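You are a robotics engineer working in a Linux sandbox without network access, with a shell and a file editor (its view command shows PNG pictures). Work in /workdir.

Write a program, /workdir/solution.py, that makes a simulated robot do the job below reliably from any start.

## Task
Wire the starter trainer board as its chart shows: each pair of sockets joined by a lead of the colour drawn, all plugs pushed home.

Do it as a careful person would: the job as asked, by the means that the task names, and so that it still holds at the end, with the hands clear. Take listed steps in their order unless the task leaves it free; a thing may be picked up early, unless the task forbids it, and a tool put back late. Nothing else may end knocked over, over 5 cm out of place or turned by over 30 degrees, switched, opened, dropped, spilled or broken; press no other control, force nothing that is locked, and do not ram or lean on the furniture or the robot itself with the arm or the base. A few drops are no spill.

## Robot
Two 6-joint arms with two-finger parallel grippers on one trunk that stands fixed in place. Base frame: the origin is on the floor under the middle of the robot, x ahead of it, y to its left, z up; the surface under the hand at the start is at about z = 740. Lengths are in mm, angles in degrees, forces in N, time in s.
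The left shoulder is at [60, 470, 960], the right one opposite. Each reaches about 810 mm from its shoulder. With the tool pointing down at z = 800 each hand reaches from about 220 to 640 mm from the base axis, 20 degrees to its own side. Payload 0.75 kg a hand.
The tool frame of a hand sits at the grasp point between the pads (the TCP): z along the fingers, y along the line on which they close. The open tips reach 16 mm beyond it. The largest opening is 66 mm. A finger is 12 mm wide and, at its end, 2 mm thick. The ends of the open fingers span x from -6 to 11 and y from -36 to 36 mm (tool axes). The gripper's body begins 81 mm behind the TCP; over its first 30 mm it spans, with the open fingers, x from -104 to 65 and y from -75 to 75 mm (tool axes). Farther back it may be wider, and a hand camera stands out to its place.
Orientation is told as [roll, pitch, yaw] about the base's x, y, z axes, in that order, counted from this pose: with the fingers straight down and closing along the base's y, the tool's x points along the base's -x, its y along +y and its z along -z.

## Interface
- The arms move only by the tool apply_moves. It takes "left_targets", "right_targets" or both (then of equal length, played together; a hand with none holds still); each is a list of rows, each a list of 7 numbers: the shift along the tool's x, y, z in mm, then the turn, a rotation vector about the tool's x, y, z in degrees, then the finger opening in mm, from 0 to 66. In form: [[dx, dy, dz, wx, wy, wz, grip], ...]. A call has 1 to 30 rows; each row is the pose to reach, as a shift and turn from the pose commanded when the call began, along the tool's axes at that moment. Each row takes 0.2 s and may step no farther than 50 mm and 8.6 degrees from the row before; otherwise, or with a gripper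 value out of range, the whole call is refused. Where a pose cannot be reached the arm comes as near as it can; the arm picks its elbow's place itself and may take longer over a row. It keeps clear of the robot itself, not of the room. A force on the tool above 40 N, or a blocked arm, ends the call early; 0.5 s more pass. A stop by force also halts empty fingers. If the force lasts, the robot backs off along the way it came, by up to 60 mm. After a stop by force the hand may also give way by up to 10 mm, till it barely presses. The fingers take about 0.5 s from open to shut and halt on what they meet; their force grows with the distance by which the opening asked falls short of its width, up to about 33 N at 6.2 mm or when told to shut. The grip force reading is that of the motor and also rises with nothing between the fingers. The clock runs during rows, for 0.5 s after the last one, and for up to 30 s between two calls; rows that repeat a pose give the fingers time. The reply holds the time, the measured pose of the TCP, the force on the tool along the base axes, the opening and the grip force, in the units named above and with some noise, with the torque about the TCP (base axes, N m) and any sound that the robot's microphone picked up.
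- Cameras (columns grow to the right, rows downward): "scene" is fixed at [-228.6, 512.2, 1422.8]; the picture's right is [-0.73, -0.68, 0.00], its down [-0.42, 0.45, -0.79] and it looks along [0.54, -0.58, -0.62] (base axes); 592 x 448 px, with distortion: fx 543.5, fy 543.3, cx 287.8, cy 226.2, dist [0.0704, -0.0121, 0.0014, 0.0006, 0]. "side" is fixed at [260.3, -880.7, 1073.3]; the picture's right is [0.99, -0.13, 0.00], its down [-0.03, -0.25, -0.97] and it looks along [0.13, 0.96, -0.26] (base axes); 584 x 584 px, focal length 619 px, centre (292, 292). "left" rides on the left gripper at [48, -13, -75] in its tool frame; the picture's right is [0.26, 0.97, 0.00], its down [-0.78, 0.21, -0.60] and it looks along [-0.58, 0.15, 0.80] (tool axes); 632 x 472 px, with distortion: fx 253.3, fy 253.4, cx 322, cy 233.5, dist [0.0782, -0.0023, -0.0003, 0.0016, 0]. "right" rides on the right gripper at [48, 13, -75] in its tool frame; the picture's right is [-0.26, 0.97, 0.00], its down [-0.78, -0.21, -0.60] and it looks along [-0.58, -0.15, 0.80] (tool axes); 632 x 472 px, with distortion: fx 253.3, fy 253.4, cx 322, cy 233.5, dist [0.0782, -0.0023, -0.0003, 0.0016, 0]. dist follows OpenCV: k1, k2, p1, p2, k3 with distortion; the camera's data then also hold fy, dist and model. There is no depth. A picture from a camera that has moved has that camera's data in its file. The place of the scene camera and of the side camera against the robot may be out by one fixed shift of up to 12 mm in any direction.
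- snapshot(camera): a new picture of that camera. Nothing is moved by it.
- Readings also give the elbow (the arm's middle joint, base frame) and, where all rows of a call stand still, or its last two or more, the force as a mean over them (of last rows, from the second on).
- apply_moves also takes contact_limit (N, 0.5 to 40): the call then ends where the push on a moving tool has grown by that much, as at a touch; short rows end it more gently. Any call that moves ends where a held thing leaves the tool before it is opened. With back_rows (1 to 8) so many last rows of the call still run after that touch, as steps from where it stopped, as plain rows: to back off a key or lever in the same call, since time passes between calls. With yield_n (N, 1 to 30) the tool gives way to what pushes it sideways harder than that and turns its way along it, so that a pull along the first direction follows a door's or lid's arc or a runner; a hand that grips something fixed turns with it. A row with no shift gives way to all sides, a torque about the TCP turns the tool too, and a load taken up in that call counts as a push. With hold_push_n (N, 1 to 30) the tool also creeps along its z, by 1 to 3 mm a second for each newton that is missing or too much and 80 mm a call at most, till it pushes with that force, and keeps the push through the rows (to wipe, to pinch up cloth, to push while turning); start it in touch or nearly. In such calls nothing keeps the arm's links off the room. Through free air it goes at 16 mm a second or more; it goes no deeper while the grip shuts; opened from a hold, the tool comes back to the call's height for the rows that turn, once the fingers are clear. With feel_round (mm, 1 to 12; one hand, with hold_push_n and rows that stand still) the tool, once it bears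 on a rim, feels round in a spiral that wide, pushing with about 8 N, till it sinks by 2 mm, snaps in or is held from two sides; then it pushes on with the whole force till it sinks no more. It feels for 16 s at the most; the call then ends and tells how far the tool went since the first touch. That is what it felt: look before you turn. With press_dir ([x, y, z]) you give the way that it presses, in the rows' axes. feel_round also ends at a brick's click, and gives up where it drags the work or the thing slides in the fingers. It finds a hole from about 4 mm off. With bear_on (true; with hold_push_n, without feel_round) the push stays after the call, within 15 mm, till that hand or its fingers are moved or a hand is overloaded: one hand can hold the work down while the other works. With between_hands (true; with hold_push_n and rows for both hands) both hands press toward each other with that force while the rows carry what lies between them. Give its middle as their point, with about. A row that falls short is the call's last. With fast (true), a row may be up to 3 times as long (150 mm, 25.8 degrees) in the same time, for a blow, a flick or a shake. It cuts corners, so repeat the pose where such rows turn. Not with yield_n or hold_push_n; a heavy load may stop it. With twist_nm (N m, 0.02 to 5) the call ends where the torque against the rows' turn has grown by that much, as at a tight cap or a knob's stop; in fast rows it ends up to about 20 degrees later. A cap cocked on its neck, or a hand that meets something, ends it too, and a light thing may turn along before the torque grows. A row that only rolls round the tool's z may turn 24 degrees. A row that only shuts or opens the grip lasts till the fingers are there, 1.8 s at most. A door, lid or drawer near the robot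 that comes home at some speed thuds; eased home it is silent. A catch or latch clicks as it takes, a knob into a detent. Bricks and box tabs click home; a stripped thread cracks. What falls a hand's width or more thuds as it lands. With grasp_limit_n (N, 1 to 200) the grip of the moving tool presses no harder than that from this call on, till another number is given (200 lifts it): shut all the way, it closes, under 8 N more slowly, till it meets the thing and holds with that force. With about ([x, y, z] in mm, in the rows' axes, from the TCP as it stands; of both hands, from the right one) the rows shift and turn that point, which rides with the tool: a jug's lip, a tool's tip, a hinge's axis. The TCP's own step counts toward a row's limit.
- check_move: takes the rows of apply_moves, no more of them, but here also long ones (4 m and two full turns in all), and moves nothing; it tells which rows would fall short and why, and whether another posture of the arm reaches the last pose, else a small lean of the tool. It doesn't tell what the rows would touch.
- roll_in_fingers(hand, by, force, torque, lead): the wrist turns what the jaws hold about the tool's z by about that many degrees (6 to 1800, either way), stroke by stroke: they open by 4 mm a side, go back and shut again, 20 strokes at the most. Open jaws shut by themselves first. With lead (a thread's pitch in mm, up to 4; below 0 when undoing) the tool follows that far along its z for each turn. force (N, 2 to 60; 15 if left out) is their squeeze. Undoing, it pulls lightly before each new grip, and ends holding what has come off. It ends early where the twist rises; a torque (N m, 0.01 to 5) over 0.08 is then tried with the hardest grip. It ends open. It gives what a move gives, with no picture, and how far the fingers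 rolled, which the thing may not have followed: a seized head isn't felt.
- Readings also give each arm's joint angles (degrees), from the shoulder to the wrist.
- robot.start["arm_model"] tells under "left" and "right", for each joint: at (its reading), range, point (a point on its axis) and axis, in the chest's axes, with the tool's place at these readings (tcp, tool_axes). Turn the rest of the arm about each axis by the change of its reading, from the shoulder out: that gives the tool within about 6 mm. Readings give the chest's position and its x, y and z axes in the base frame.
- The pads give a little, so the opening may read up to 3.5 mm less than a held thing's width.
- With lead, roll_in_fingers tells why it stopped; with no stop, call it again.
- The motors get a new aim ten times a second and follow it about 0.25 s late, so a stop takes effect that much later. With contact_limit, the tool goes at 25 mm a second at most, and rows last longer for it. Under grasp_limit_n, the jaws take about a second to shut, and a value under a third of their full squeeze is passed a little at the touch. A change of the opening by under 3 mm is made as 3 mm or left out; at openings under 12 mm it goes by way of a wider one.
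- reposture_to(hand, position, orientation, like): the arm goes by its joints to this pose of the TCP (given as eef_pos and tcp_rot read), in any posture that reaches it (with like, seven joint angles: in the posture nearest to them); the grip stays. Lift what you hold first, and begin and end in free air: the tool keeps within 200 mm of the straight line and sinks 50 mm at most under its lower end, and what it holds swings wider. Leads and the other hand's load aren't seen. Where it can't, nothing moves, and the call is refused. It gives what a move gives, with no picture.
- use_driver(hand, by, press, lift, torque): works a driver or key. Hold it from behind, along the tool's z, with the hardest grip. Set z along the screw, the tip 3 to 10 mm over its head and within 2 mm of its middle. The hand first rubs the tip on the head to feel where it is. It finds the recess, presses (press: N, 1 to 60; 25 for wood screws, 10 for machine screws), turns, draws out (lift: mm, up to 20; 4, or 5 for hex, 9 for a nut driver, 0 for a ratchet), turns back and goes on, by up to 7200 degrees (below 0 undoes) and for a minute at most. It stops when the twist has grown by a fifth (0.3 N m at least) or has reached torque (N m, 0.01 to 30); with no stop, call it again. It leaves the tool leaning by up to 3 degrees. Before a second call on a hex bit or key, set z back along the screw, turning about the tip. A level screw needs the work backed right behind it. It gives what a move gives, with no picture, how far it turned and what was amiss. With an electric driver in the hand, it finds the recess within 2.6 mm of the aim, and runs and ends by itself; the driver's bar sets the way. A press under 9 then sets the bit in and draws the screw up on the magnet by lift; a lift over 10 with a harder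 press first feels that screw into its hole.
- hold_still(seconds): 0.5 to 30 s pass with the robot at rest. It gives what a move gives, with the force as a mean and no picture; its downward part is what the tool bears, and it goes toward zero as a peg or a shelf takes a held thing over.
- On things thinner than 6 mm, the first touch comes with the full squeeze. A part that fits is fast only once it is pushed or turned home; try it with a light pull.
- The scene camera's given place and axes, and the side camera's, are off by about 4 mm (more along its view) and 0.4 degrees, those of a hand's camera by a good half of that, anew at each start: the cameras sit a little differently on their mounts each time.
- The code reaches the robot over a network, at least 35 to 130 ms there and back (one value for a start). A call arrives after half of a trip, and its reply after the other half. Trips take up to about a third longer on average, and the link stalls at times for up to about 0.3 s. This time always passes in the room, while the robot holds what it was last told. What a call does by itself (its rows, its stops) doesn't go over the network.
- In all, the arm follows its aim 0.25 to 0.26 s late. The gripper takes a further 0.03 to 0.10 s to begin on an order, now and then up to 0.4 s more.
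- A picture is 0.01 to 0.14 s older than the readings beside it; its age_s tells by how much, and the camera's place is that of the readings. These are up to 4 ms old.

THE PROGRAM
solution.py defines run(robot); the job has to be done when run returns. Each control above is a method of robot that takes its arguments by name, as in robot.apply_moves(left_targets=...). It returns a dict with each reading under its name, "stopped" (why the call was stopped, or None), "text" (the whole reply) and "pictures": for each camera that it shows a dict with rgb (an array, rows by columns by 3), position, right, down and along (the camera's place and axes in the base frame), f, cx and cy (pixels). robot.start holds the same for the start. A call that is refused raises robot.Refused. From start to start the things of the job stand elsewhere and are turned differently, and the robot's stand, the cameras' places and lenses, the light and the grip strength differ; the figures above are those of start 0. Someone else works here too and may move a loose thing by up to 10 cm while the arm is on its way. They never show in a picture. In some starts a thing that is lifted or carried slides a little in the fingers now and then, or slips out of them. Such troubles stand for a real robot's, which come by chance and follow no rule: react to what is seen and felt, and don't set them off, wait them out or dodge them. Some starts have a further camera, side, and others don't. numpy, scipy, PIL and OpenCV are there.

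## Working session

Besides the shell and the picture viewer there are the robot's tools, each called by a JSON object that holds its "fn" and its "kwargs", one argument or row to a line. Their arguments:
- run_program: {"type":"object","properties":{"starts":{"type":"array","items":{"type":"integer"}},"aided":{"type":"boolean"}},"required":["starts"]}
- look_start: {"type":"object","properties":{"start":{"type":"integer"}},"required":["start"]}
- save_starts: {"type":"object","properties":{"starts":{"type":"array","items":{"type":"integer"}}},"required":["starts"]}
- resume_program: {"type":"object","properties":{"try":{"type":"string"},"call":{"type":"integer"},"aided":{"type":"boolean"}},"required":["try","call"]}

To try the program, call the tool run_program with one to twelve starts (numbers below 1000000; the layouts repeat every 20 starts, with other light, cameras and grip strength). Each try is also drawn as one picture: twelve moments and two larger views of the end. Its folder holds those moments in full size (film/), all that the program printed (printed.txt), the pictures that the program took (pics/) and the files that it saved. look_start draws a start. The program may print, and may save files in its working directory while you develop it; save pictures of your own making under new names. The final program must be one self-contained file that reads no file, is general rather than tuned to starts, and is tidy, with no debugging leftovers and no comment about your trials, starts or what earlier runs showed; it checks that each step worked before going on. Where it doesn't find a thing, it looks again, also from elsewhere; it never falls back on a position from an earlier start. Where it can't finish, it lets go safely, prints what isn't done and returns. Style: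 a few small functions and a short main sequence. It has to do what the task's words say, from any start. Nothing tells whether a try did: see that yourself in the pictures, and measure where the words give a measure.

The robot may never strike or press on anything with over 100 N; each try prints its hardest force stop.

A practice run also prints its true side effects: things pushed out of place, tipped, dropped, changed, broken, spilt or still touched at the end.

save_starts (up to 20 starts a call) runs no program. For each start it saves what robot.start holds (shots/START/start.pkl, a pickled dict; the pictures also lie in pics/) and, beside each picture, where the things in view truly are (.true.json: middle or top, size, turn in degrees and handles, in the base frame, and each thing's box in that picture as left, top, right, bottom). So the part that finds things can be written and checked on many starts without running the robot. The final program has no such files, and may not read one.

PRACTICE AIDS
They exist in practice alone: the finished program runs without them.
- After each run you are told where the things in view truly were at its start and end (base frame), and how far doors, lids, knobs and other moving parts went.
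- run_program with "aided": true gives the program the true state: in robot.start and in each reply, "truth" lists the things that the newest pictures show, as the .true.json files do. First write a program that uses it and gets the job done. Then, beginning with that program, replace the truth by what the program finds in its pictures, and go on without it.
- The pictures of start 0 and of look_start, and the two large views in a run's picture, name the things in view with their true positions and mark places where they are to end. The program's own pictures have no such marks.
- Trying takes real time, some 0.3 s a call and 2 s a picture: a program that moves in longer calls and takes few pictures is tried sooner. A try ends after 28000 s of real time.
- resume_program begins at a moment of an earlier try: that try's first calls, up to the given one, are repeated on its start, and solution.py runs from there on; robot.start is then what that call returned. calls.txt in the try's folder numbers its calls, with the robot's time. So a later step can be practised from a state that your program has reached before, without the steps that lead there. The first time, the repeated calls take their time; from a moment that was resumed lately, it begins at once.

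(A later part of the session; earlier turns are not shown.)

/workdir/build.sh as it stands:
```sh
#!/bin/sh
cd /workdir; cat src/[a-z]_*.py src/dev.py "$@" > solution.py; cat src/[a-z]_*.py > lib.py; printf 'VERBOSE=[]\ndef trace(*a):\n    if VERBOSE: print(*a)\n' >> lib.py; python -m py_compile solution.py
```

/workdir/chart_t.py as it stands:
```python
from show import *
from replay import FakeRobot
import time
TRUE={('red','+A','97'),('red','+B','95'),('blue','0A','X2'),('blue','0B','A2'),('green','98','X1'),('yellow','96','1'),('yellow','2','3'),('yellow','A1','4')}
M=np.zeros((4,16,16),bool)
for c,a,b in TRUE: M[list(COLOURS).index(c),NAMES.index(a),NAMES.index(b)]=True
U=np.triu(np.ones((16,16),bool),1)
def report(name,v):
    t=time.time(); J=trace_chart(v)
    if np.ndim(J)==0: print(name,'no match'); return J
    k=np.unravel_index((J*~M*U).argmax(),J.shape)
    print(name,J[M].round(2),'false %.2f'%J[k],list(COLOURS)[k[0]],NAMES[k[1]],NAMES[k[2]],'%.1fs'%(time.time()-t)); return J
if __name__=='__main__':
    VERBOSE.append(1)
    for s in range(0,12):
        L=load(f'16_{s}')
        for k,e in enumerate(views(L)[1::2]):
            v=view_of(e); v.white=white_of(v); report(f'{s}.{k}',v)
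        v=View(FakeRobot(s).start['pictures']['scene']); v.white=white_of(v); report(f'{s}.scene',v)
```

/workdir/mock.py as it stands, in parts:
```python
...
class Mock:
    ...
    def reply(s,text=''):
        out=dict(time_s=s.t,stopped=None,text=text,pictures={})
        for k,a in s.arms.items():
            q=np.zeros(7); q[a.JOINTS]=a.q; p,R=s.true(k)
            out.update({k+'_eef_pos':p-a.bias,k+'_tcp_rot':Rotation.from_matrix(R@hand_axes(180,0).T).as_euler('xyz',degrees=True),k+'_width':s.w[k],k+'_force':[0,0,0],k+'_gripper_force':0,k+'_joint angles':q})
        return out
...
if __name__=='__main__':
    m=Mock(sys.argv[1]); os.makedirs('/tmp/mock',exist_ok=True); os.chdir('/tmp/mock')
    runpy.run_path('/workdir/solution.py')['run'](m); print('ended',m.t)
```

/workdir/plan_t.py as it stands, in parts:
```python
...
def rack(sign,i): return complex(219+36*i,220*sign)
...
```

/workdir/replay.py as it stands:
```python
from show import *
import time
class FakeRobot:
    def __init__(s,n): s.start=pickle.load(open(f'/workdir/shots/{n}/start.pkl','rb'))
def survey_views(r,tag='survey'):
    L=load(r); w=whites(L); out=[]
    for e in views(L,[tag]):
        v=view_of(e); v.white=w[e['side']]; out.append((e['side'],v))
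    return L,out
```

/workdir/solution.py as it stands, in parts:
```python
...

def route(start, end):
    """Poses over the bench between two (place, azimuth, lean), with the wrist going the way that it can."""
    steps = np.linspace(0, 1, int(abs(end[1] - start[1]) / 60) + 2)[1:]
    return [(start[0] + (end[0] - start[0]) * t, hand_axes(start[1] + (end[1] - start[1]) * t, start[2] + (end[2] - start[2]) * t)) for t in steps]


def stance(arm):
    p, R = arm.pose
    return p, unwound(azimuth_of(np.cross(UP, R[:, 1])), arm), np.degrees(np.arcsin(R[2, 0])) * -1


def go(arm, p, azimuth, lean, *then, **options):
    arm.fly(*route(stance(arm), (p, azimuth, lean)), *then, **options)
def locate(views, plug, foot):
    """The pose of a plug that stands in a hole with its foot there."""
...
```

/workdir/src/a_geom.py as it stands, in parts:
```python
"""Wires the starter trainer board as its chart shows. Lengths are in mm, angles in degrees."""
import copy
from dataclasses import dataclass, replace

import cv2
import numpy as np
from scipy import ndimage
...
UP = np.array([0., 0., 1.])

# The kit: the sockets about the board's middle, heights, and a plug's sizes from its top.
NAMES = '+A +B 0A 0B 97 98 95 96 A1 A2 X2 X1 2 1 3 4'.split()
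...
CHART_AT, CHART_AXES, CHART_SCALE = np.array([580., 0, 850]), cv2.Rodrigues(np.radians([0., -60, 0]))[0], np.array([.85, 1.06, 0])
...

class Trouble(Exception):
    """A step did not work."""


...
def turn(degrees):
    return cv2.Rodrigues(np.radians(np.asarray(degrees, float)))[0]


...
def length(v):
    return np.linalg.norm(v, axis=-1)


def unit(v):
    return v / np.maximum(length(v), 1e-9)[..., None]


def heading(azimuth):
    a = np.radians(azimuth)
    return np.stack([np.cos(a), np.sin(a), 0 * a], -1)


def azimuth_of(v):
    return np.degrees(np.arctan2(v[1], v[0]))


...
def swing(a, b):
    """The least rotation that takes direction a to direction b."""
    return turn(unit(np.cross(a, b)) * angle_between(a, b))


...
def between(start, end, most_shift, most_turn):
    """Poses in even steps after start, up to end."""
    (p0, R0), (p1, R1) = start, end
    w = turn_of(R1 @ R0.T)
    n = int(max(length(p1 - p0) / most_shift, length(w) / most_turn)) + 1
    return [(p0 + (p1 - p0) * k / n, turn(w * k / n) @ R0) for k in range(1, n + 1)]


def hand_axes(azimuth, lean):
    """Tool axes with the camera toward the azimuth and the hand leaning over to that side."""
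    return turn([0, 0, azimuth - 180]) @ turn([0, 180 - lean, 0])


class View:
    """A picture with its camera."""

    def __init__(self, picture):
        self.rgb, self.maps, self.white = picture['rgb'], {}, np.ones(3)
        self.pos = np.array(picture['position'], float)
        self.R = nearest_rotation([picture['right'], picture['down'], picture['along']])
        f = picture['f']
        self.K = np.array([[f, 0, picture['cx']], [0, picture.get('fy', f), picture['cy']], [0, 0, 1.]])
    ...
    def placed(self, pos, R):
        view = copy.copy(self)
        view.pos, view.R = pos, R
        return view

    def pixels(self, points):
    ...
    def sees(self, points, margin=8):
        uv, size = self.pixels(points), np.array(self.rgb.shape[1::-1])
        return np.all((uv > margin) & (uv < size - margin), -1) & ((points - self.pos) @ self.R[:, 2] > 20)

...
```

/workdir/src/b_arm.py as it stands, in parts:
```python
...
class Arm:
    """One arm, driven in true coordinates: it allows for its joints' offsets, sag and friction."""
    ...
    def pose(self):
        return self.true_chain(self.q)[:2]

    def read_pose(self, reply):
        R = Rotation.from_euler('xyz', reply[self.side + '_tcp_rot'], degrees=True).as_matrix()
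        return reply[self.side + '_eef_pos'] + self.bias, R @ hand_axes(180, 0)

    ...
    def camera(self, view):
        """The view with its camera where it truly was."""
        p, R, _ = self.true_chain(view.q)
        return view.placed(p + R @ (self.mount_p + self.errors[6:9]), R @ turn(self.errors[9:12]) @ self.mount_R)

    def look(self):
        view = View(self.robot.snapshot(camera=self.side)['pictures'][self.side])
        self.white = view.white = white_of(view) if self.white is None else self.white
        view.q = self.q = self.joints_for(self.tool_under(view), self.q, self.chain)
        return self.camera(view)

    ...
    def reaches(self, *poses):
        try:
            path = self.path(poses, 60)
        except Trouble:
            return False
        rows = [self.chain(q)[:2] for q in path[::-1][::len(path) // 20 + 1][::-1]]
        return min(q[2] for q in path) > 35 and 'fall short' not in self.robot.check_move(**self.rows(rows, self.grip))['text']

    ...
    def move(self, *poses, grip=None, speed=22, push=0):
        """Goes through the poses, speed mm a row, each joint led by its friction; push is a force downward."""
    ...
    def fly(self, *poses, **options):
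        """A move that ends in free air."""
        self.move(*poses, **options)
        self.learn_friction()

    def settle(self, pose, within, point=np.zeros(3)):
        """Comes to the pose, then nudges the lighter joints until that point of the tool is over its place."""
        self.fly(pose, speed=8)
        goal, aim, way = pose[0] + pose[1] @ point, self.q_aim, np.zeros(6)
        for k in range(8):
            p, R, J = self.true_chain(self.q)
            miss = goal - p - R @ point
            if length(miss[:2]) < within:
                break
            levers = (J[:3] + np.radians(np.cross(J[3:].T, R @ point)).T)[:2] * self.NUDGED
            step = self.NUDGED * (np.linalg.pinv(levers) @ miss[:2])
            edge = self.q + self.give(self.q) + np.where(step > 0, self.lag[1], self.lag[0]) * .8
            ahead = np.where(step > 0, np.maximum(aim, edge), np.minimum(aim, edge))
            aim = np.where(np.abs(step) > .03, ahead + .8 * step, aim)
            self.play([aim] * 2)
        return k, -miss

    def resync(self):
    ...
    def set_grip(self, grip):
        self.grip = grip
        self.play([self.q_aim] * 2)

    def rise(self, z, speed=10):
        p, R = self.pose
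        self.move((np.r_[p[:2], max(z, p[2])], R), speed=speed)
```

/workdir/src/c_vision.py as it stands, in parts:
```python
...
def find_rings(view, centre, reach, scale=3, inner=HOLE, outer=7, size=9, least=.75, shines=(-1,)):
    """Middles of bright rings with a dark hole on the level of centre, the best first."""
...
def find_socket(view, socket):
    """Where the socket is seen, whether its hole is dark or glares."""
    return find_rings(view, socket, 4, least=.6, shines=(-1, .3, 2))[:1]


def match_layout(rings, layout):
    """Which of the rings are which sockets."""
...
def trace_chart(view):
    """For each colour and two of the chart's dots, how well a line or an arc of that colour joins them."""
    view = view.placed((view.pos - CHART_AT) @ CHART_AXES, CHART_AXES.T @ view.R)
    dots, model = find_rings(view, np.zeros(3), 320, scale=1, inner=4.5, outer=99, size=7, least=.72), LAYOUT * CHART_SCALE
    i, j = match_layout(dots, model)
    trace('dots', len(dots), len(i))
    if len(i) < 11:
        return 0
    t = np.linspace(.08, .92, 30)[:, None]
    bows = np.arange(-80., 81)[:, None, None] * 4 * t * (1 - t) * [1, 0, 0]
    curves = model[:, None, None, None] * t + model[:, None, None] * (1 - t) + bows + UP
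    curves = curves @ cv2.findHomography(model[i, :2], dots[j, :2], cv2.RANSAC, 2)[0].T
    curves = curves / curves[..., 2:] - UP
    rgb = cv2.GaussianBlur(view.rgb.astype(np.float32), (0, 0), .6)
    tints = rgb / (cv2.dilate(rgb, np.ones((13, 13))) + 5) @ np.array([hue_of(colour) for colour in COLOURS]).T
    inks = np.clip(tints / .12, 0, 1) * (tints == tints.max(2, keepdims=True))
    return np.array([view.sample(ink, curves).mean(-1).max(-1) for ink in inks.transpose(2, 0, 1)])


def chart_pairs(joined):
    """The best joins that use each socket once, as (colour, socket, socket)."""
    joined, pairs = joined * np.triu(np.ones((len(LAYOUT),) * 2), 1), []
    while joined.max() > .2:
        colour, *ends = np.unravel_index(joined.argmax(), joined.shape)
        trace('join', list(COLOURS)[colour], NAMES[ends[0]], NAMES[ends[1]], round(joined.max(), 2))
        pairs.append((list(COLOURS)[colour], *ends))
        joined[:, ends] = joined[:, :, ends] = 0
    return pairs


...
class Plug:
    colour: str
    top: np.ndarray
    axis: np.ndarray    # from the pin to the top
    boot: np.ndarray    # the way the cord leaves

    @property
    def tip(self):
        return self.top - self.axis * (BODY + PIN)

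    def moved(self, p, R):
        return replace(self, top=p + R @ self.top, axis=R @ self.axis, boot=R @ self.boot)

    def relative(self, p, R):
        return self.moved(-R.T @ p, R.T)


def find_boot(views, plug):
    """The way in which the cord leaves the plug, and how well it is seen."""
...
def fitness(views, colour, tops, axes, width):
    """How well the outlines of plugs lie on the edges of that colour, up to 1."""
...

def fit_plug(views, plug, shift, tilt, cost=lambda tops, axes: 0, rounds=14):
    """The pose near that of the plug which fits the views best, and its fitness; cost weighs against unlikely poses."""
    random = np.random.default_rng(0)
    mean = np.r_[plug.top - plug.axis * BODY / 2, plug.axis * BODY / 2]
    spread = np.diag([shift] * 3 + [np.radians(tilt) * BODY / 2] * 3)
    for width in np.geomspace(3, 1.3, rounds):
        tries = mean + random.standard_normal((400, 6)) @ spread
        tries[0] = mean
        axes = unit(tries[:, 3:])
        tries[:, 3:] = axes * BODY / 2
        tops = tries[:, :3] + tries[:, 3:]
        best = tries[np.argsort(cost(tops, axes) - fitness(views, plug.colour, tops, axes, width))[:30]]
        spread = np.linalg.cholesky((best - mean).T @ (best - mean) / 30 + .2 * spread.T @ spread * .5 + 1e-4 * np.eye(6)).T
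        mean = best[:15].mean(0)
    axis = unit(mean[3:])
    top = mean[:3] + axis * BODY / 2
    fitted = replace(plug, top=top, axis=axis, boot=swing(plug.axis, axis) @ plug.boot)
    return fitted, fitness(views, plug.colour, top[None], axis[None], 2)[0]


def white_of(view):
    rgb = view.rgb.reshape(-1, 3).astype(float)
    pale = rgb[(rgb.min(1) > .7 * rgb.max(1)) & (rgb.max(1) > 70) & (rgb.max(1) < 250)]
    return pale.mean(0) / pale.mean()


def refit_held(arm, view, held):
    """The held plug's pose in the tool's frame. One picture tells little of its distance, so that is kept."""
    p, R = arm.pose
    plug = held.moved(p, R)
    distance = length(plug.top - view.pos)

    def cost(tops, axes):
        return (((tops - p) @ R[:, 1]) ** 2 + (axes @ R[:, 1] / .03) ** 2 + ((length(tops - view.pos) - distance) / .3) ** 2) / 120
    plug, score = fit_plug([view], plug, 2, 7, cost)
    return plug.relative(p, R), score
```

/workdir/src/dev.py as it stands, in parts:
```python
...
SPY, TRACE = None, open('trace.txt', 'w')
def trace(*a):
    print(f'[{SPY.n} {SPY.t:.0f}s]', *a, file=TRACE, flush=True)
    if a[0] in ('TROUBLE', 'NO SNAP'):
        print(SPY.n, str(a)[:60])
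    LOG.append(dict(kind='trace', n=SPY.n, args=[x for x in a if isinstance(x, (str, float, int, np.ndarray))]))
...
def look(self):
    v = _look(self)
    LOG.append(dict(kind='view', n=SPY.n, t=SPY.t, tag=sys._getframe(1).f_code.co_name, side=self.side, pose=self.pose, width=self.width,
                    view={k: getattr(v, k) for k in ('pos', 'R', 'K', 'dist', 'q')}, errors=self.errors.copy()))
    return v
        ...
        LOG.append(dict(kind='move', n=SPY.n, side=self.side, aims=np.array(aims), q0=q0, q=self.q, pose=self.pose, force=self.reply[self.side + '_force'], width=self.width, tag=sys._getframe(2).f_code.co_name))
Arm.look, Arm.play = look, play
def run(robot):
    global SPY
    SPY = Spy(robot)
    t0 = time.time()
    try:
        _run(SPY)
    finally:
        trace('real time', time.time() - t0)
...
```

```bash
cd /workdir; mkdir -p old/b15; cp src/*.py old/b15/; python - <<'E'
s=open('src/a_geom.py').read()
a=s.index("# The kit:"); b=s.index("class Trouble")
s=s[:a]+'''# The board's sockets in the order in which they are best filled: x and y from its middle, and the
# azimuth in which a cord leaves them clear of their neighbours and of the board's tall parts.
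SOCKETS = {'1': (-52, -15, -120), '96': (52, -66, -135), '4': (-52, -125, -105), 'A1': (52, -116, -160),
           '0B': (52, 64, -25), 'A2': (52, -144, -20), '3': (-52, -95, -125), '2': (-52, 15, -60),
           '97': (52, 18, 185), '+A': (52, 148, 130), '95': (52, -38, 200), '+B': (52, 120, 225),
           'X2': (-52, 125, 70), '0A': (52, 92, 120), 'X1': (-52, 95, 30), '98': (52, -10, 60)}
NAMES = list(SOCKETS)
LAYOUT, CORD_WAYS = np.array(list(SOCKETS.values())) * [1., 1, 0], np.array(list(SOCKETS.values()))[:, 2]
SOCKET_Z, RACKED_TOP_Z, CARRY_Z = 778., 792., 885.
RADIUS, HOLE, BOOT_AT, BODY, PIN = 6., 2.2, 21., 30., 16.    # of a plug; the boot is counted from its top
NIB = UP * 16    # the fingertips in the tool's frame
COLOURS = {'red': (160, 39, 34), 'yellow': (185, 152, 22), 'green': (42, 92, 54), 'blue': (50, 76, 145)}
HUE_CARE = {'red': 1.5, 'yellow': 2, 'green': .8, 'blue': .8}    # red and yellow are near to wood


'''+s[b:]
open('src/a_geom.py','w').write(s)

s=open('src/c_vision.py').read()
s=s.replace('''    view = view.placed((view.pos - CHART_AT) @ CHART_AXES, CHART_AXES.T @ view.R)
    dots, model = find_rings(view, np.zeros(3), 320, scale=1, inner=4.5, outer=99, size=7, least=.72), LAYOUT * CHART_SCALE
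''','''    easel, model = turn([0, -60, 0]), LAYOUT * [.85, 1.06, 0]
    view = view.placed((view.pos - [580, 0, 850]) @ easel, easel.T @ view.R)
    dots = find_rings(view, np.zeros(3), 320, scale=1, inner=4.5, outer=99, size=7, least=.72)
''')
s=s.replace("while joined.max() > .2:","while joined.max() > .65:")
s=s.replace("return pairs\n","return sorted(pairs, key=lambda pair: pair[1])\n")
s=s.replace('''def fit_plug(''','''def presence(views, colour, tops):
    """How well upright plugs of the colour are seen with their tops at these places."""
    scores = [fitness([view], colour, tops, UP + 0 * tops, 2.5) * view.sees(tops) for view in views]
    return np.sort(scores, 0)[-3:].mean(0)


def fit_plug(''')
s=s.replace('''def white_of(''','''def locate(view, plug):
    """The plug as it is seen to stand in its hole, near where it was thought to be."""
    foot = plug.top - plug.axis * BODY

    def cost(tops, axes):
        miss = tops - axes * BODY - foot
        return ((length(miss[:, :2]) / 2) ** 2 + (miss[:, 2] / .7) ** 2 + (length(axes[:, :2]) / .08) ** 2) / 120
    seen, score = fit_plug([view], plug, 3, 7, cost)
    seen.boot = find_boot([view], seen)[0]
    trace('locate', seen.top, seen.axis, 'foot', seen.top - seen.axis * BODY - foot, 'boot %.0f score %.2f' % (azimuth_of(seen.boot), score))
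    if score < .2:
        raise Trouble('the plug is not seen')
    return seen


def white_of(''')
open('src/c_vision.py','w').write(s)

s=open('src/b_arm.py').read()
s=s.replace("        return k, -miss\n","        trace('settle', k, -miss)\n")
s=s.rstrip()+'''

    def unwound(self, azimuth):
        """The azimuth counted on from the arm's own side, as its wrist has to go."""
        return (azimuth - 120 * self.sign + 180) % 360 - 180 + 120 * self.sign

    @property
    def stance(self):
        """The hand's place, azimuth and lean."""
        p, R = self.pose
        return p, self.unwound(azimuth_of(np.cross(UP, R[:, 1]))), -np.degrees(np.arcsin(R[2, 0]))

    def go(self, p, azimuth, lean, *then, **options):
        self.fly(*route(self.stance, (p, azimuth, lean)), *then, **options)

    def look_from(self, p, azimuth, lean, **options):
        """A picture from a stance that is given for the left arm and mirrored for the right."""
        self.go(np.array(p) * [1., self.sign, 1], azimuth * self.sign, lean, **options)
        return self.look()

    def let_go(self):
        self.move(self.pose)
        self.set_grip(max(self.grip, 20))
        self.rise(self.pose[0][2] + 30)
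        self.rise(CARRY_Z, 22)

    def park(self):
        self.rise(CARRY_Z, 22)
        self.go(np.array([300., 330 * self.sign, 1000]), 150 * self.sign, 0)
'''
open('src/b_arm.py','w').write(s)
s=open('src/a_geom.py').read()
s=s.replace('''class View:''','''def route(start, end):
    """Poses between two stances (place, azimuth, lean), with the wrist turning through the azimuths between."""
    steps = np.linspace(0, 1, int(abs(end[1] - start[1]) / 60) + 2)[1:]
    stances = [[a + (b - a) * t for a, b in zip(start, end)] for t in steps]
    return [(p, hand_axes(azimuth, lean)) for p, azimuth, lean in stances]


def overhead(p, z=CARRY_Z):
    return np.r_[p[:2], z]


class View:''')
open('src/a_geom.py','w').write(s)
E
cat > src/d_job.py <<'E'


# ---------------------------------------------------------------- the bench

SURVEY = [([330, 40, 990], 180, -15), ([300, 60, 920], 180, 15), ([340, 90, 910], 235, 0),
          ([300, 100, 930], 135, -5), ([290, 170, 900], 100, 15), ([380, 20, 880], 120, 15),
          ([350, 210, 900], 60, 15), ([420, 220, 960], 100, -15), ([300, 220, 960], 100, -15)]
READING = [([400, 0, 950], 180, 66), ([400, -70, 950], 180, 66), ([400, 90, 950], 180, 66), ([350, 0, 950], 180, 72)]
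CHECKING = [([330, 40, 980], 180, -15), ([320, 120, 940], 130, -15), ([390, 110, 940], 100, -15),
            ([380, 20, 940], 130, -10), ([290, 30, 940], 160, -10)]


class Bench:
    """The two arms and what they have seen of the board."""

    def __init__(self, robot):
        self.arms = [Arm(robot, 'right'), Arm(robot, 'left')]
        self.busy = self.arms[1]
        self.board = None    # x, y and turn
        self.sights = []    # (arm, view, sockets, their pixels)

    @property
    def sockets(self):
        return LAYOUT @ turn(UP * self.board[2]).T + [*self.board[:2], SOCKET_Z]

    def use(self, arm):
        """Parks the other arm."""
        if self.busy is not arm:
            self.busy.park()
        self.busy = arm
        return arm

    def calibrate(self):
        """Finds the board's pose and the arms' errors that best explain where the sockets were seen."""
        def misses(x):
            self.board, self.arms[0].errors, self.arms[1].errors = x[:3], x[3:18], x[18:]
            sockets = self.sockets
            seen = [(arm.camera(view).pixels(sockets[i]) - uv).ravel() for arm, view, i, uv in self.sights]
            return np.concatenate(seen + [arm.errors / arm.ERROR_SPREAD / 4 for arm in self.arms])
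        start = np.concatenate([self.board] + [arm.errors for arm in self.arms])
        fit = least_squares(misses, start, loss='soft_l1', f_scale=.5, max_nfev=12)
        misses(fit.x)
        trace('cal', self.board, self.arms[0].errors, self.arms[1].errors, np.percentile(np.abs(fit.fun), [50, 90]))

    def find_board(self, view):
        """The sockets in the view, found by their pattern."""
        rings = find_rings(view, np.array([330, 0, SOCKET_Z]), 230, 2)
        i, j = match_layout(rings, LAYOUT)
        trace('match', len(rings), len(i))
        if len(i) < 9:
            return {}
        if self.board is None:
            gain, middle = np.polyfit(LAYOUT[i, :2] @ [1, 1j], rings[j, :2] @ [1, 1j], 1)
            self.board = np.array([middle.real, middle.imag, np.angle(gain, deg=True)])
        return dict(zip(i, rings[j]))

    def sight(self, arm, view):
        """Calibrates with the sockets in one more view."""
        known = sum(sight[0] is arm for sight in self.sights)
        seen = self.find_board(view) if known < 2 else {}
        if known and not seen:
            near = [i for i, socket in enumerate(self.sockets) if view.sees(socket) and length(socket - view.pos) < 330]
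            seen = {i: ring for i in near for ring in find_rings(view, self.sockets[i], 6)[:1]}
        trace('sight', len(seen))
        if len(seen) >= 3:
            self.sights.append((arm, view, list(seen), view.pixels(list(seen.values()))))
            self.calibrate()

    def survey(self, arm, shift):
        """Looks at the board and at the rack on the arm's side from several stances."""
        views = []
        for p, azimuth, lean in SURVEY:
            views.append(self.use(arm).look_from(p + shift, azimuth, lean, grip=66))
            self.sight(arm, views[-1])
        return views


def find_leads(arm, views):
    """The leads in the rack on the arm's side as (arm, near plug, far plug), from near to far."""
    X, Y = np.meshgrid(np.arange(180., 540, 2), np.arange(180., 270, 2) * arm.sign)
    tops = np.stack([X, Y, RACKED_TOP_Z + 0 * X], -1)
    views, leads = [arm.camera(view) for view in views], []
    for colour in COLOURS:
        score = presence(views, colour, tops.reshape(-1, 3)).reshape(X.shape)
        found = tops[(score == ndimage.maximum_filter(score, 15)) & (score > .3)]
        trace(colour, found[:, :2].tolist())
        plugs = [Plug(colour, top, UP, heading(90 * arm.sign)) for top in sorted(found, key=lambda top: top[0])]
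        leads += [(arm, near, far) for near, far in zip(plugs[::2], plugs[1::2]) if length(near.top - far.top) < 50]
    return leads


def read_chart(bench):
    """The chart's wiring as (colour, socket, socket)."""
    joined = np.zeros((len(COLOURS), len(NAMES), len(NAMES)))
    for arm in bench.arms:
        for stance in READING:
            joined = np.maximum(joined, trace_chart(bench.use(arm).look_from(*stance, grip=0)))
            pairs = chart_pairs(joined)
            if 2 * len(pairs) == len(NAMES):
                return pairs
    raise Trouble('the chart cannot be read')


def find_kit(bench, pairs):
    """Finds the board and a lead for each pair of sockets."""
    for shift in np.array([[0, 0, 0], [25, -15, 20], [-15, 20, 30]]):
        views = {arm: bench.survey(arm, shift) for arm in bench.arms}
        if all(sum(sight[0] is arm for sight in bench.sights) >= 4 for arm in bench.arms):
            leads = [lead for arm in bench.arms for lead in find_leads(arm, views[arm])]
            if not Counter(pair[0] for pair in pairs) - Counter(lead[1].colour for lead in leads):
                return leads
    raise Trouble('the board or a lead is not found')


def plan(pairs, leads):
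    """The plugs to move, in order, as (arm, plug, socket). A lead's ends are so chosen that its loop is not twisted."""
    moves = []
    for colour, *ends in pairs:
        side = LAYOUT[ends, 1].mean()
        lead = min((lead for lead in leads if lead[1].colour == colour), key=lambda lead: (lead[0].sign * side < 0, lead[1].top[0]))
        leads = [other for other in leads if other is not lead]
        arm, *plugs = lead
        ways = heading(CORD_WAYS[ends])
        first, second = LAYOUT[ends] + 60 * ways
        if np.cross(ways.sum(0), first - second)[2] * arm.sign < 0:
            plugs.reverse()
        moves += [(arm, plug, end) for plug, end in zip(plugs, ends)]
    return moves
E
cat > src/e_steps.py <<'E'


# ---------------------------------------------------------------- the steps

def grasps(arm, plug, socket, way):
    """Azimuths of the hand at the rack and at the socket that bring the cord round to that way, the easiest first."""
    boots = np.array([arm.unwound(azimuth_of(plug.boot)), arm.unwound(way)])
    offsets = np.array([-120, -90, -60, -45, 45, 60, 90, 120]) * arm.sign
    margin = np.array([-10, 0, -3])
    for offset in sorted(offsets, key=lambda o: np.abs(boots + o - 110 * arm.sign).max() + abs(abs(o) - 75) / 2):
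        here, there = (overhead(plug.top), boots[0] + offset, LEAN), (overhead(socket), boots[1] + offset, LEAN)
        down = [(socket + UP * BODY + margin, hand_axes(there[1] + twist, LEAN)) for twist in (TWIST, -TWIST)]
        if arm.reaches(*route(arm.stance, here), (plug.top + margin, hand_axes(*here[1:])), *route(here, here), *route(here, there), *down):
            trace('offset', offset * arm.sign)
            yield here[1], there[1]


def take(arm, plug, socket, way, attempt):
    """Takes the plug out of its rack. Gives it in the tool's frame, and the hand's azimuths here and at the socket."""
    azimuth = (110 + 25 * attempt) * arm.sign
    arm.go(overhead(plug.top) - heading(azimuth) * 25, azimuth, -10, grip=24)
    seen = locate(arm.look(), plug)
    choices = list(islice(grasps(arm, seen, socket, way), attempt + 1))
    if not choices:
        raise Trouble('no grasp is in reach')
    here, there = choices[attempt % len(choices)]
    R = swing(UP, seen.axis) @ hand_axes(here, LEAN)
    arm.go(overhead(seen.top), here, LEAN, (seen.top + seen.axis * 30, R))
    seen = locate(arm.look(), seen)
    arm.settle((seen.top, R), 1)
    arm.set_grip(0)
    trace('closed', arm.width, arm.pose[0] - seen.top)
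    if not arm.holds:
        raise Trouble('the fingers missed the plug')
    held = seen.relative(*arm.pose)
    arm.move((arm.pose[0] + seen.axis * 24, arm.pose[1]), (overhead(seen.top), R), speed=10)
    return replace(held, top=held.top * [1, 0, 1], axis=unit(held.axis * [1, 0, 1])), here, there


def upright(held, R):
    """The tool axes nearest to R in which the held plug is upright."""
    return swing(R @ held.axis, UP) @ R


def enter(arm, held, R, hole):
    """Sets the pin into the mouth of the hole, looking before each try. Gives the tool's pose with the tip at the mouth."""
    for attempt in range(8):
        view = arm.look()
        if not arm.holds:
            raise Trouble('the plug slipped out')
        held = refit_held(arm, view, held)
        mouth = next(iter(find_socket(view, hole)), hole)
        R = upright(held, R)
        at = mouth - R @ held.tip + heading(137 * attempt) * (1.5 if attempt > 1 else 0)
        arm.settle((at + UP * 4, R), .6, held.tip)
        p, R_now = arm.pose
        arm.move((overhead(p, at[2] - 2), R_now), speed=4)
        arm.move((overhead(p, at[2] - 3), R_now), push=8)
        trace('hop', attempt, 'ring', mouth - hole, 'pushed', held.moved(*arm.pose).tip - mouth)
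        if held.moved(*arm.pose).tip[2] < mouth[2] - 3.5:
            return at, R
        arm.fly((at + UP * 12, R), speed=6)
    raise Trouble('the pin does not go in')


def set_in(arm, held, azimuth, hole):
    """Carries the held plug to the hole and sets its pin in. A second try goes higher, to free a cord that has caught."""
    R = upright(held, hand_axes(azimuth, LEAN))
    hover = hole + UP * 15 - R @ held.tip
    for height in (CARRY_Z, CARRY_Z + 70):
        try:
            if arm.pose[0][2] < height - 20:
                arm.rise(height)
            arm.go(overhead(hole, height), azimuth, LEAN, (hover, R))
            if length(arm.pose[0] - hover) > 20:
                raise Trouble('the cord holds the hand back')
            return enter(arm, held, R, hole)
        except Trouble as trouble:
            trace('TROUBLE', 'set_in', trouble)
            if not arm.holds or height > CARRY_Z:
                raise


def push_home(arm, at, R, socket):
    """Pushes ever harder till the plug snaps in, then once more. Twisting keeps the pin from binding."""
    arm.snapped = False
    for push in (12, 16, 18, 20, 23, 26):
        was_in, p = arm.snapped, overhead(at, arm.pose[0][2] - 1.5)
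        turns = [turn(UP * TWIST * k) for k in ((0, 1, -1, 0) if push > 12 else (0, 0))]
        try:
            arm.move(*[(socket + W @ (p - socket), W @ R) for W in turns], push=push)
        except Trouble as trouble:
            trace('TROUBLE', 'push', trouble)
            break
        trace('push', 't%d' % push, arm.pose[0] - at, arm.reply[arm.side + '_force'], arm.reply[arm.side + '_gripper_force'], arm.snapped)
        if was_in:
            break
    return arm.snapped


def press_top(arm, plug, azimuth):
    """Presses on the top of a plug that stands in its socket, with shut fingertips, till it snaps in."""
    R = hand_axes(azimuth, 0)
    arm.go(overhead(plug.top), azimuth, 0, (plug.top + UP * 22 - R @ NIB, R), grip=0)
    at = locate(arm.look(), plug).top - R @ NIB
    arm.settle((at + UP * 9, R), .8, NIB)
    arm.move((at + UP * 2, R), speed=4)
    arm.snapped = False
    for push in (6, 6, 12, 16, 20, 24, 28, 31):
        was_in = arm.snapped
        arm.move((overhead(at, arm.pose[0][2] - 1.5), R), push=push)
        trace('press', push, arm.pose[0] - at, arm.reply[arm.side + '_force'], arm.snapped)
        if was_in or arm.pose[0][2] < at[2] - 14:
            break


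def press_home(bench, plug):
    """Has the nearer arm press a plug home that the fingers could not push in."""
    arm = bench.use(bench.arms[int(plug.top[1] > 0)])
    arm.snapped = False
    for azimuth in (130, 100, 70):
        try:
            press_top(arm, plug, azimuth * arm.sign)
        except Trouble as trouble:
            trace('TROUBLE', 'press', trouble)
        arm.rise(CARRY_Z)
        if arm.snapped:
            return
    raise Trouble('the plug does not snap home')


def connect(bench, arm, plug, end):
    """Brings the plug from its rack into the socket. If that fails it goes back, to be taken another way."""
    socket, way = bench.sockets[end], CORD_WAYS[end] + bench.board[2]
    for attempt in range(4):
        held = None
        try:
            held, here, there = take(bench.use(arm), plug, socket, way, attempt)
            at, R = set_in(arm, held, there, socket)
            break
        except Trouble as trouble:
            trace('TROUBLE', 'connect', trouble)
            if held and arm.holds:
                set_in(arm, held, here, plug.top - UP * BODY)
            arm.let_go()
    else:
        raise Trouble('the plug cannot be brought to its socket')
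    snapped = push_home(arm, at, R, socket)
    trace('SNAP' if snapped else 'NO SNAP')
    arm.let_go()
    if not snapped:
        press_home(bench, replace(plug, top=socket + UP * (BODY + 2)))


def unseen(bench, moves):
    """The sockets in which no plug of the right colour is seen to stand."""
    views = [bench.use(arm).look_from(*stance, grip=0) for arm in bench.arms[::-1] for stance in CHECKING]
    tops = bench.sockets + UP * BODY
    trace('check', [round(presence(views, plug.colour, tops[[end]])[0], 2) for _, plug, end in moves])
    return [end for _, plug, end in moves if presence(views, plug.colour, tops[[end]]) < .2]


def wire(bench):
    pairs = read_chart(bench)
    moves = plan(pairs, find_kit(bench, pairs))
    for arm, plug, end in moves:
        trace('====', NAMES[end], arm.side, plug.colour)
        try:
            connect(bench, arm, plug, end)
        except Trouble as trouble:
            print(f'Not done: the {plug.colour} plug for socket {NAMES[end]}; {trouble}.')
            bench.busy.let_go()
    for end in unseen(bench, moves):
        print(f'Not done: no plug is seen in socket {NAMES[end]}.')


def run(robot):
    bench = Bench(robot)
    try:
        wire(bench)
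    except Trouble as trouble:
        print(f'Not done: {trouble}.')
        bench.busy.let_go()
    bench.busy.park()
E
python - <<'E'
s=open('src/a_geom.py').read()
s=s.replace("import copy\nfrom dataclasses import dataclass, replace\n","import copy\nfrom collections import Counter\nfrom dataclasses import dataclass, replace\nfrom itertools import islice\n")
s=s.replace("NIB = UP * 16","LEAN, TWIST = 15, 12    # of the hand that holds a plug\nNIB = UP * 16")
open('src/a_geom.py','w').write(s)
s=open('src/b_arm.py').read()
s=s.replace("    def read_pose(","    @property\n    def holds(self):\n        return self.grip == 0 and self.width > 8\n\n    def read_pose(")
open('src/b_arm.py','w').write(s)
s=open('src/c_vision.py').read()
s=s.replace('''    plug, score = fit_plug([view], plug, 2, 7, cost)
    return plug.relative(p, R), score''','''    plug, score = fit_plug([view], plug, 2, 7, cost)
    trace('held', arm.width, plug.relative(p, R).top, 'tip', plug.relative(p, R).tip, plug.relative(p, R).tip - held.tip, 'score %.2f' % score)
    return plug.relative(p, R)''')
open('src/c_vision.py','w').write(s)
s=open('src/dev.py').read()
s=s.replace("tag=sys._getframe(1).f_code.co_name, side=self.side, pose","tag=sys._getframe(1 + (sys._getframe(1).f_code.co_name == 'look_from')).f_code.co_name, side=self.side, pose")
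s=s.replace("print(SPY.n, str(a)[:60])","print(SPY.n, str(a)[:90])")
s=s.replace("Arm.look, Arm.play = look, play","""Arm.look, Arm.play = look, play
_connect = connect
def connect(bench, arm, plug, end):
    try:
        _connect(bench, arm, plug, end)
    finally:
        if end % 2 and not bench.busy.holds:
            bench.busy.look_from([330, 40, 1000], 180, -15)""")
open('src/dev.py','w').write(s)
E
./build.sh; cat > /tmp/m.py <<'E'
import mock,runpy,os
from mock import *
m=Mock('15_12'); os.chdir('/tmp/mock')
g=runpy.run_path('/workdir/solution.py'); G=g['wire'].__globals__; N=G['NAMES']
from chart_t import TRUE
G['read_chart']=lambda b:sorted([(c,*sorted((N.index(a),N.index(b)))) for c,a,b in TRUE],key=lambda p:p[1])
G['run'](m); print('ended',m.t)
E
cp /tmp/m.py mock2.py; sed -i 's/^from chart_t import TRUE/TRUE={("red","+A","97"),("red","+B","95"),("blue","0A","X2"),("blue","0B","A2"),("green","98","X1"),("yellow","96","1"),("yellow","2","3"),("yellow","A1","4")}/' mock2.py; time python mock2.py; grep -v "!!" /tmp/mock/trace.txt | grep -A1 "====\|check" | grep -v "^--" | cut -c1-120
```

```text
47 ('TROUBLE', 'connect', Trouble('the plug is not seen'))
Not done: a pose is out of reach.
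ended 539.0999999999892
[40 51s] ==== 1 right yellow
[44 57s] locate [ 222.76 -217.34  792.05] [-0.03  0.02  1.  ] foot [1.74 0.14 0.08] boot -93 score 0.61
[72 91s] ==== 96 right yellow
[74 94s] locate [ 262.14 -213.61  791.8 ] [0.1  0.09 0.99] foot [1.25 1.6  0.07] boot -141 score 0.60
[94 121s] ==== 4 right yellow
[96 124s] locate [ 294.68 -216.88  792.03] [-0.01  0.03  1.  ] foot [1.12 0.34 0.05] boot -93 score 0.62
[113 145s] ==== A1 right yellow
[115 147s] locate [ 331.48 -216.05  792.06] [0. 0. 1.] foot [ 1.47 -0.09  0.06] boot -126 score 0.63
[134 172s] ==== 0B right blue
[136 175s] locate [ 474.44 -215.94  792.04] [-0.05 -0.04  1.  ] foot [-0.    1.21  0.1 ] boot -93 score 0.87
[154 201s] ==== A2 right blue
[156 204s] locate [ 441.91 -219.1   791.97] [-0.   -0.05  1.  ] foot [ 1.91 -1.47  0.01] boot -18 score 0.83
[175 228s] ==== 3 right yellow
[177 231s] locate [ 363.36 -219.96  791.85] [-0.08 -0.09  0.99] foot [-0.12 -1.4   0.07] boot 27 score 0.62
[194 260s] ==== 2 right yellow
[196 264s] locate [ 402.87 -216.21  792.06] [-0.02  0.01  1.  ] foot [ 1.58 -0.58  0.07] boot -93 score 0.59
[215 290s] ==== 97 left red
[219 297s] locate [219.82 222.48 792.05] [-0.02 -0.01  1.  ] foot [0.3  0.65 0.06] boot 93 score 0.64
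[236 322s] ==== +A left red
[238 325s] locate [252.95 218.91 791.96] [-0.08 -0.05  1.  ] foot [-0.58 -1.68  0.1 ] boot -114 score 0.61
[257 355s] ==== 95 left red
[259 358s] locate [291.55 222.51 792.07] [-0.   -0.02  1.  ] foot [-0.41 -0.9   0.07] boot 90 score 0.63
[277 385s] ==== +B left red
[279 388s] locate [330.25 224.97 791.94] [0.08 0.05 1.  ] foot [-0.03 -0.52  0.07] boot -138 score 0.63
[300 415s] ==== X2 left blue
[302 418s] locate [363.57 223.57 792.04] [-0.03  0.    1.  ] foot [ 0.52 -0.44  0.05] boot 93 score 0.81
[319 440s] ==== 0A left blue
[321 442s] locate [400.   223.21 792.05] [-0. -0.  1.] foot [ 0.13 -0.73  0.05] boot 150 score 0.80
[340 467s] ==== X1 left green
[342 471s] locate [435.14 224.28 792.03] [-0.04  0.01  1.  ] foot [0.36 0.12 0.06] boot 93 score 0.82
[359 493s] ==== 98 left green
[361 496s] locate [471.74 227.79 791.94] [-0.04  0.05  1.  ] foot [ 0.83  0.39 -0.  ] boot 168 score 0.84
real	0m21.447s
user	0m20.080s
sys	0m0.519s
```

```bash
cd /workdir; cat > /tmp/t.py <<'E'
from mock import *
m=Mock('15_12'); b=Bench(m)
for arm in b.arms:
    arm.park()
    for name,S in (('read',READING),('survey',SURVEY),('check',CHECKING)):
        for st in S:
            try: arm.go(np.array(st[0])*[1.,arm.sign,1],st[1]*arm.sign,st[2]); print(arm.side,name,st,arm.q.round(0))
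            except Trouble as t: print(arm.side,name,st,'FAIL')
    break
E
PYTHONPATH=$PYTHONPATH:/workdir python /tmp/t.py
```

```text
right read ([400, 0, 950], 180, 66) [ 72.  37.  80. -75.  64. 109.]
right read ([400, -70, 950], 180, 66) [ 74.  51.  52. -69.  70.  96.]
right read ([400, 90, 950], 180, 66) [ 67.  21. 105. -83.  58. 120.]
right read ([350, 0, 950], 180, 72) [ 78.  36.  85. -80.  71. 118.]
right survey ([330, 40, 990], 180, -15) [ 53.  40.  44.  13. 105.  55.]
right survey ([300, 60, 920], 180, 15) [ 65.  21.  88. -15.  64.  71.]
right survey ([340, 90, 910], 235, 0) [ 54.  27.  81.   0.  72. 109.]
right survey ([300, 100, 930], 135, -5) [57. 21. 84.  1. 79. 11.]
right survey ([290, 170, 900], 100, 15) [ 48.   3. 119.  11.  45. -39.]
right survey ([380, 20, 880], 120, 15) [54. 34. 75.  2. 55. -7.]
right survey ([350, 210, 900], 60, 15) [ 34.  11. 107.  17.  61. -94.]
right survey ([420, 220, 960], 100, -15) [ 39.  25.  75. -10.  91. -40.]
right survey ([300, 220, 960], 100, -15) [ 50.   8.  99.  -7.  85. -28.]
right check ([330, 40, 980], 180, -15) [ 53.  40.  46.  12. 103.  55.]
right check ([320, 120, 940], 130, -15) [53. 28. 74.  1. 93.  3.]
right check ([390, 110, 940], 100, -15) [ 50.  39.  56.  -7.  98. -30.]
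right check ([380, 20, 940], 130, -10) FAIL
right check ([290, 30, 940], 160, -10) [60. 35. 60.  6. 92. 40.]
```

```bash
cd /workdir; python - <<'E'
s=open('src/b_arm.py').read()
s=s.replace('''        """A picture from a stance that is given for the left arm and mirrored for the right."""
        self.go(np.array(p) * [1., self.sign, 1], azimuth * self.sign, lean, **options)
''','''        """A picture from a stance, or from as near as the arm comes. The stance is the left arm's; the right mirrors it."""
        with suppress(Trouble):
            self.go(np.array(p) * [1., self.sign, 1], azimuth * self.sign, lean, **options)
''')
open('src/b_arm.py','w').write(s)
s=open('src/a_geom.py').read()
s=s.replace("from dataclasses","from contextlib import suppress\nfrom dataclasses")
open('src/a_geom.py','w').write(s)
s=open('src/d_job.py').read()
s=s.replace("([380, 20, 940], 130, -10), ([290, 30, 940], 160, -10)]","([370, 40, 930], 130, 0), ([290, 30, 940], 160, -10)]")
s=s.replace("[[0, 0, 0], [25, -15, 20], [-15, 20, 30]]","[[0, 0, 0], [25, 25, 0], [-15, 10, 25]]")
open('src/d_job.py','w').write(s)
E
./build.sh; python mock2.py;  grep "check" /tmp/mock/trace.txt | tail -2
```

```text
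47 ('TROUBLE', 'connect', Trouble('the plug is not seen'))
Not done: no plug is seen in socket 96.
Not done: no plug is seen in socket A1.
Not done: no plug is seen in socket 3.
Not done: no plug is seen in socket 97.
Not done: no plug is seen in socket X1.
Not done: no plug is seen in socket 98.
ended 558.199999999993
[402 553s] check [np.float64(0.22), np.float64(0.16), np.float64(0.23), np.float64(0.19), np.float64(0.37), np.float64(0.21), np.float64(0.2), np.float64(0.2), np.float64(0.0), np.float64(0.25), np.float64(0.2), np.float64(0.29), np.float64(0.2), np.float64(0.29), np.float64(0.18), np.float64(0.09)]
```

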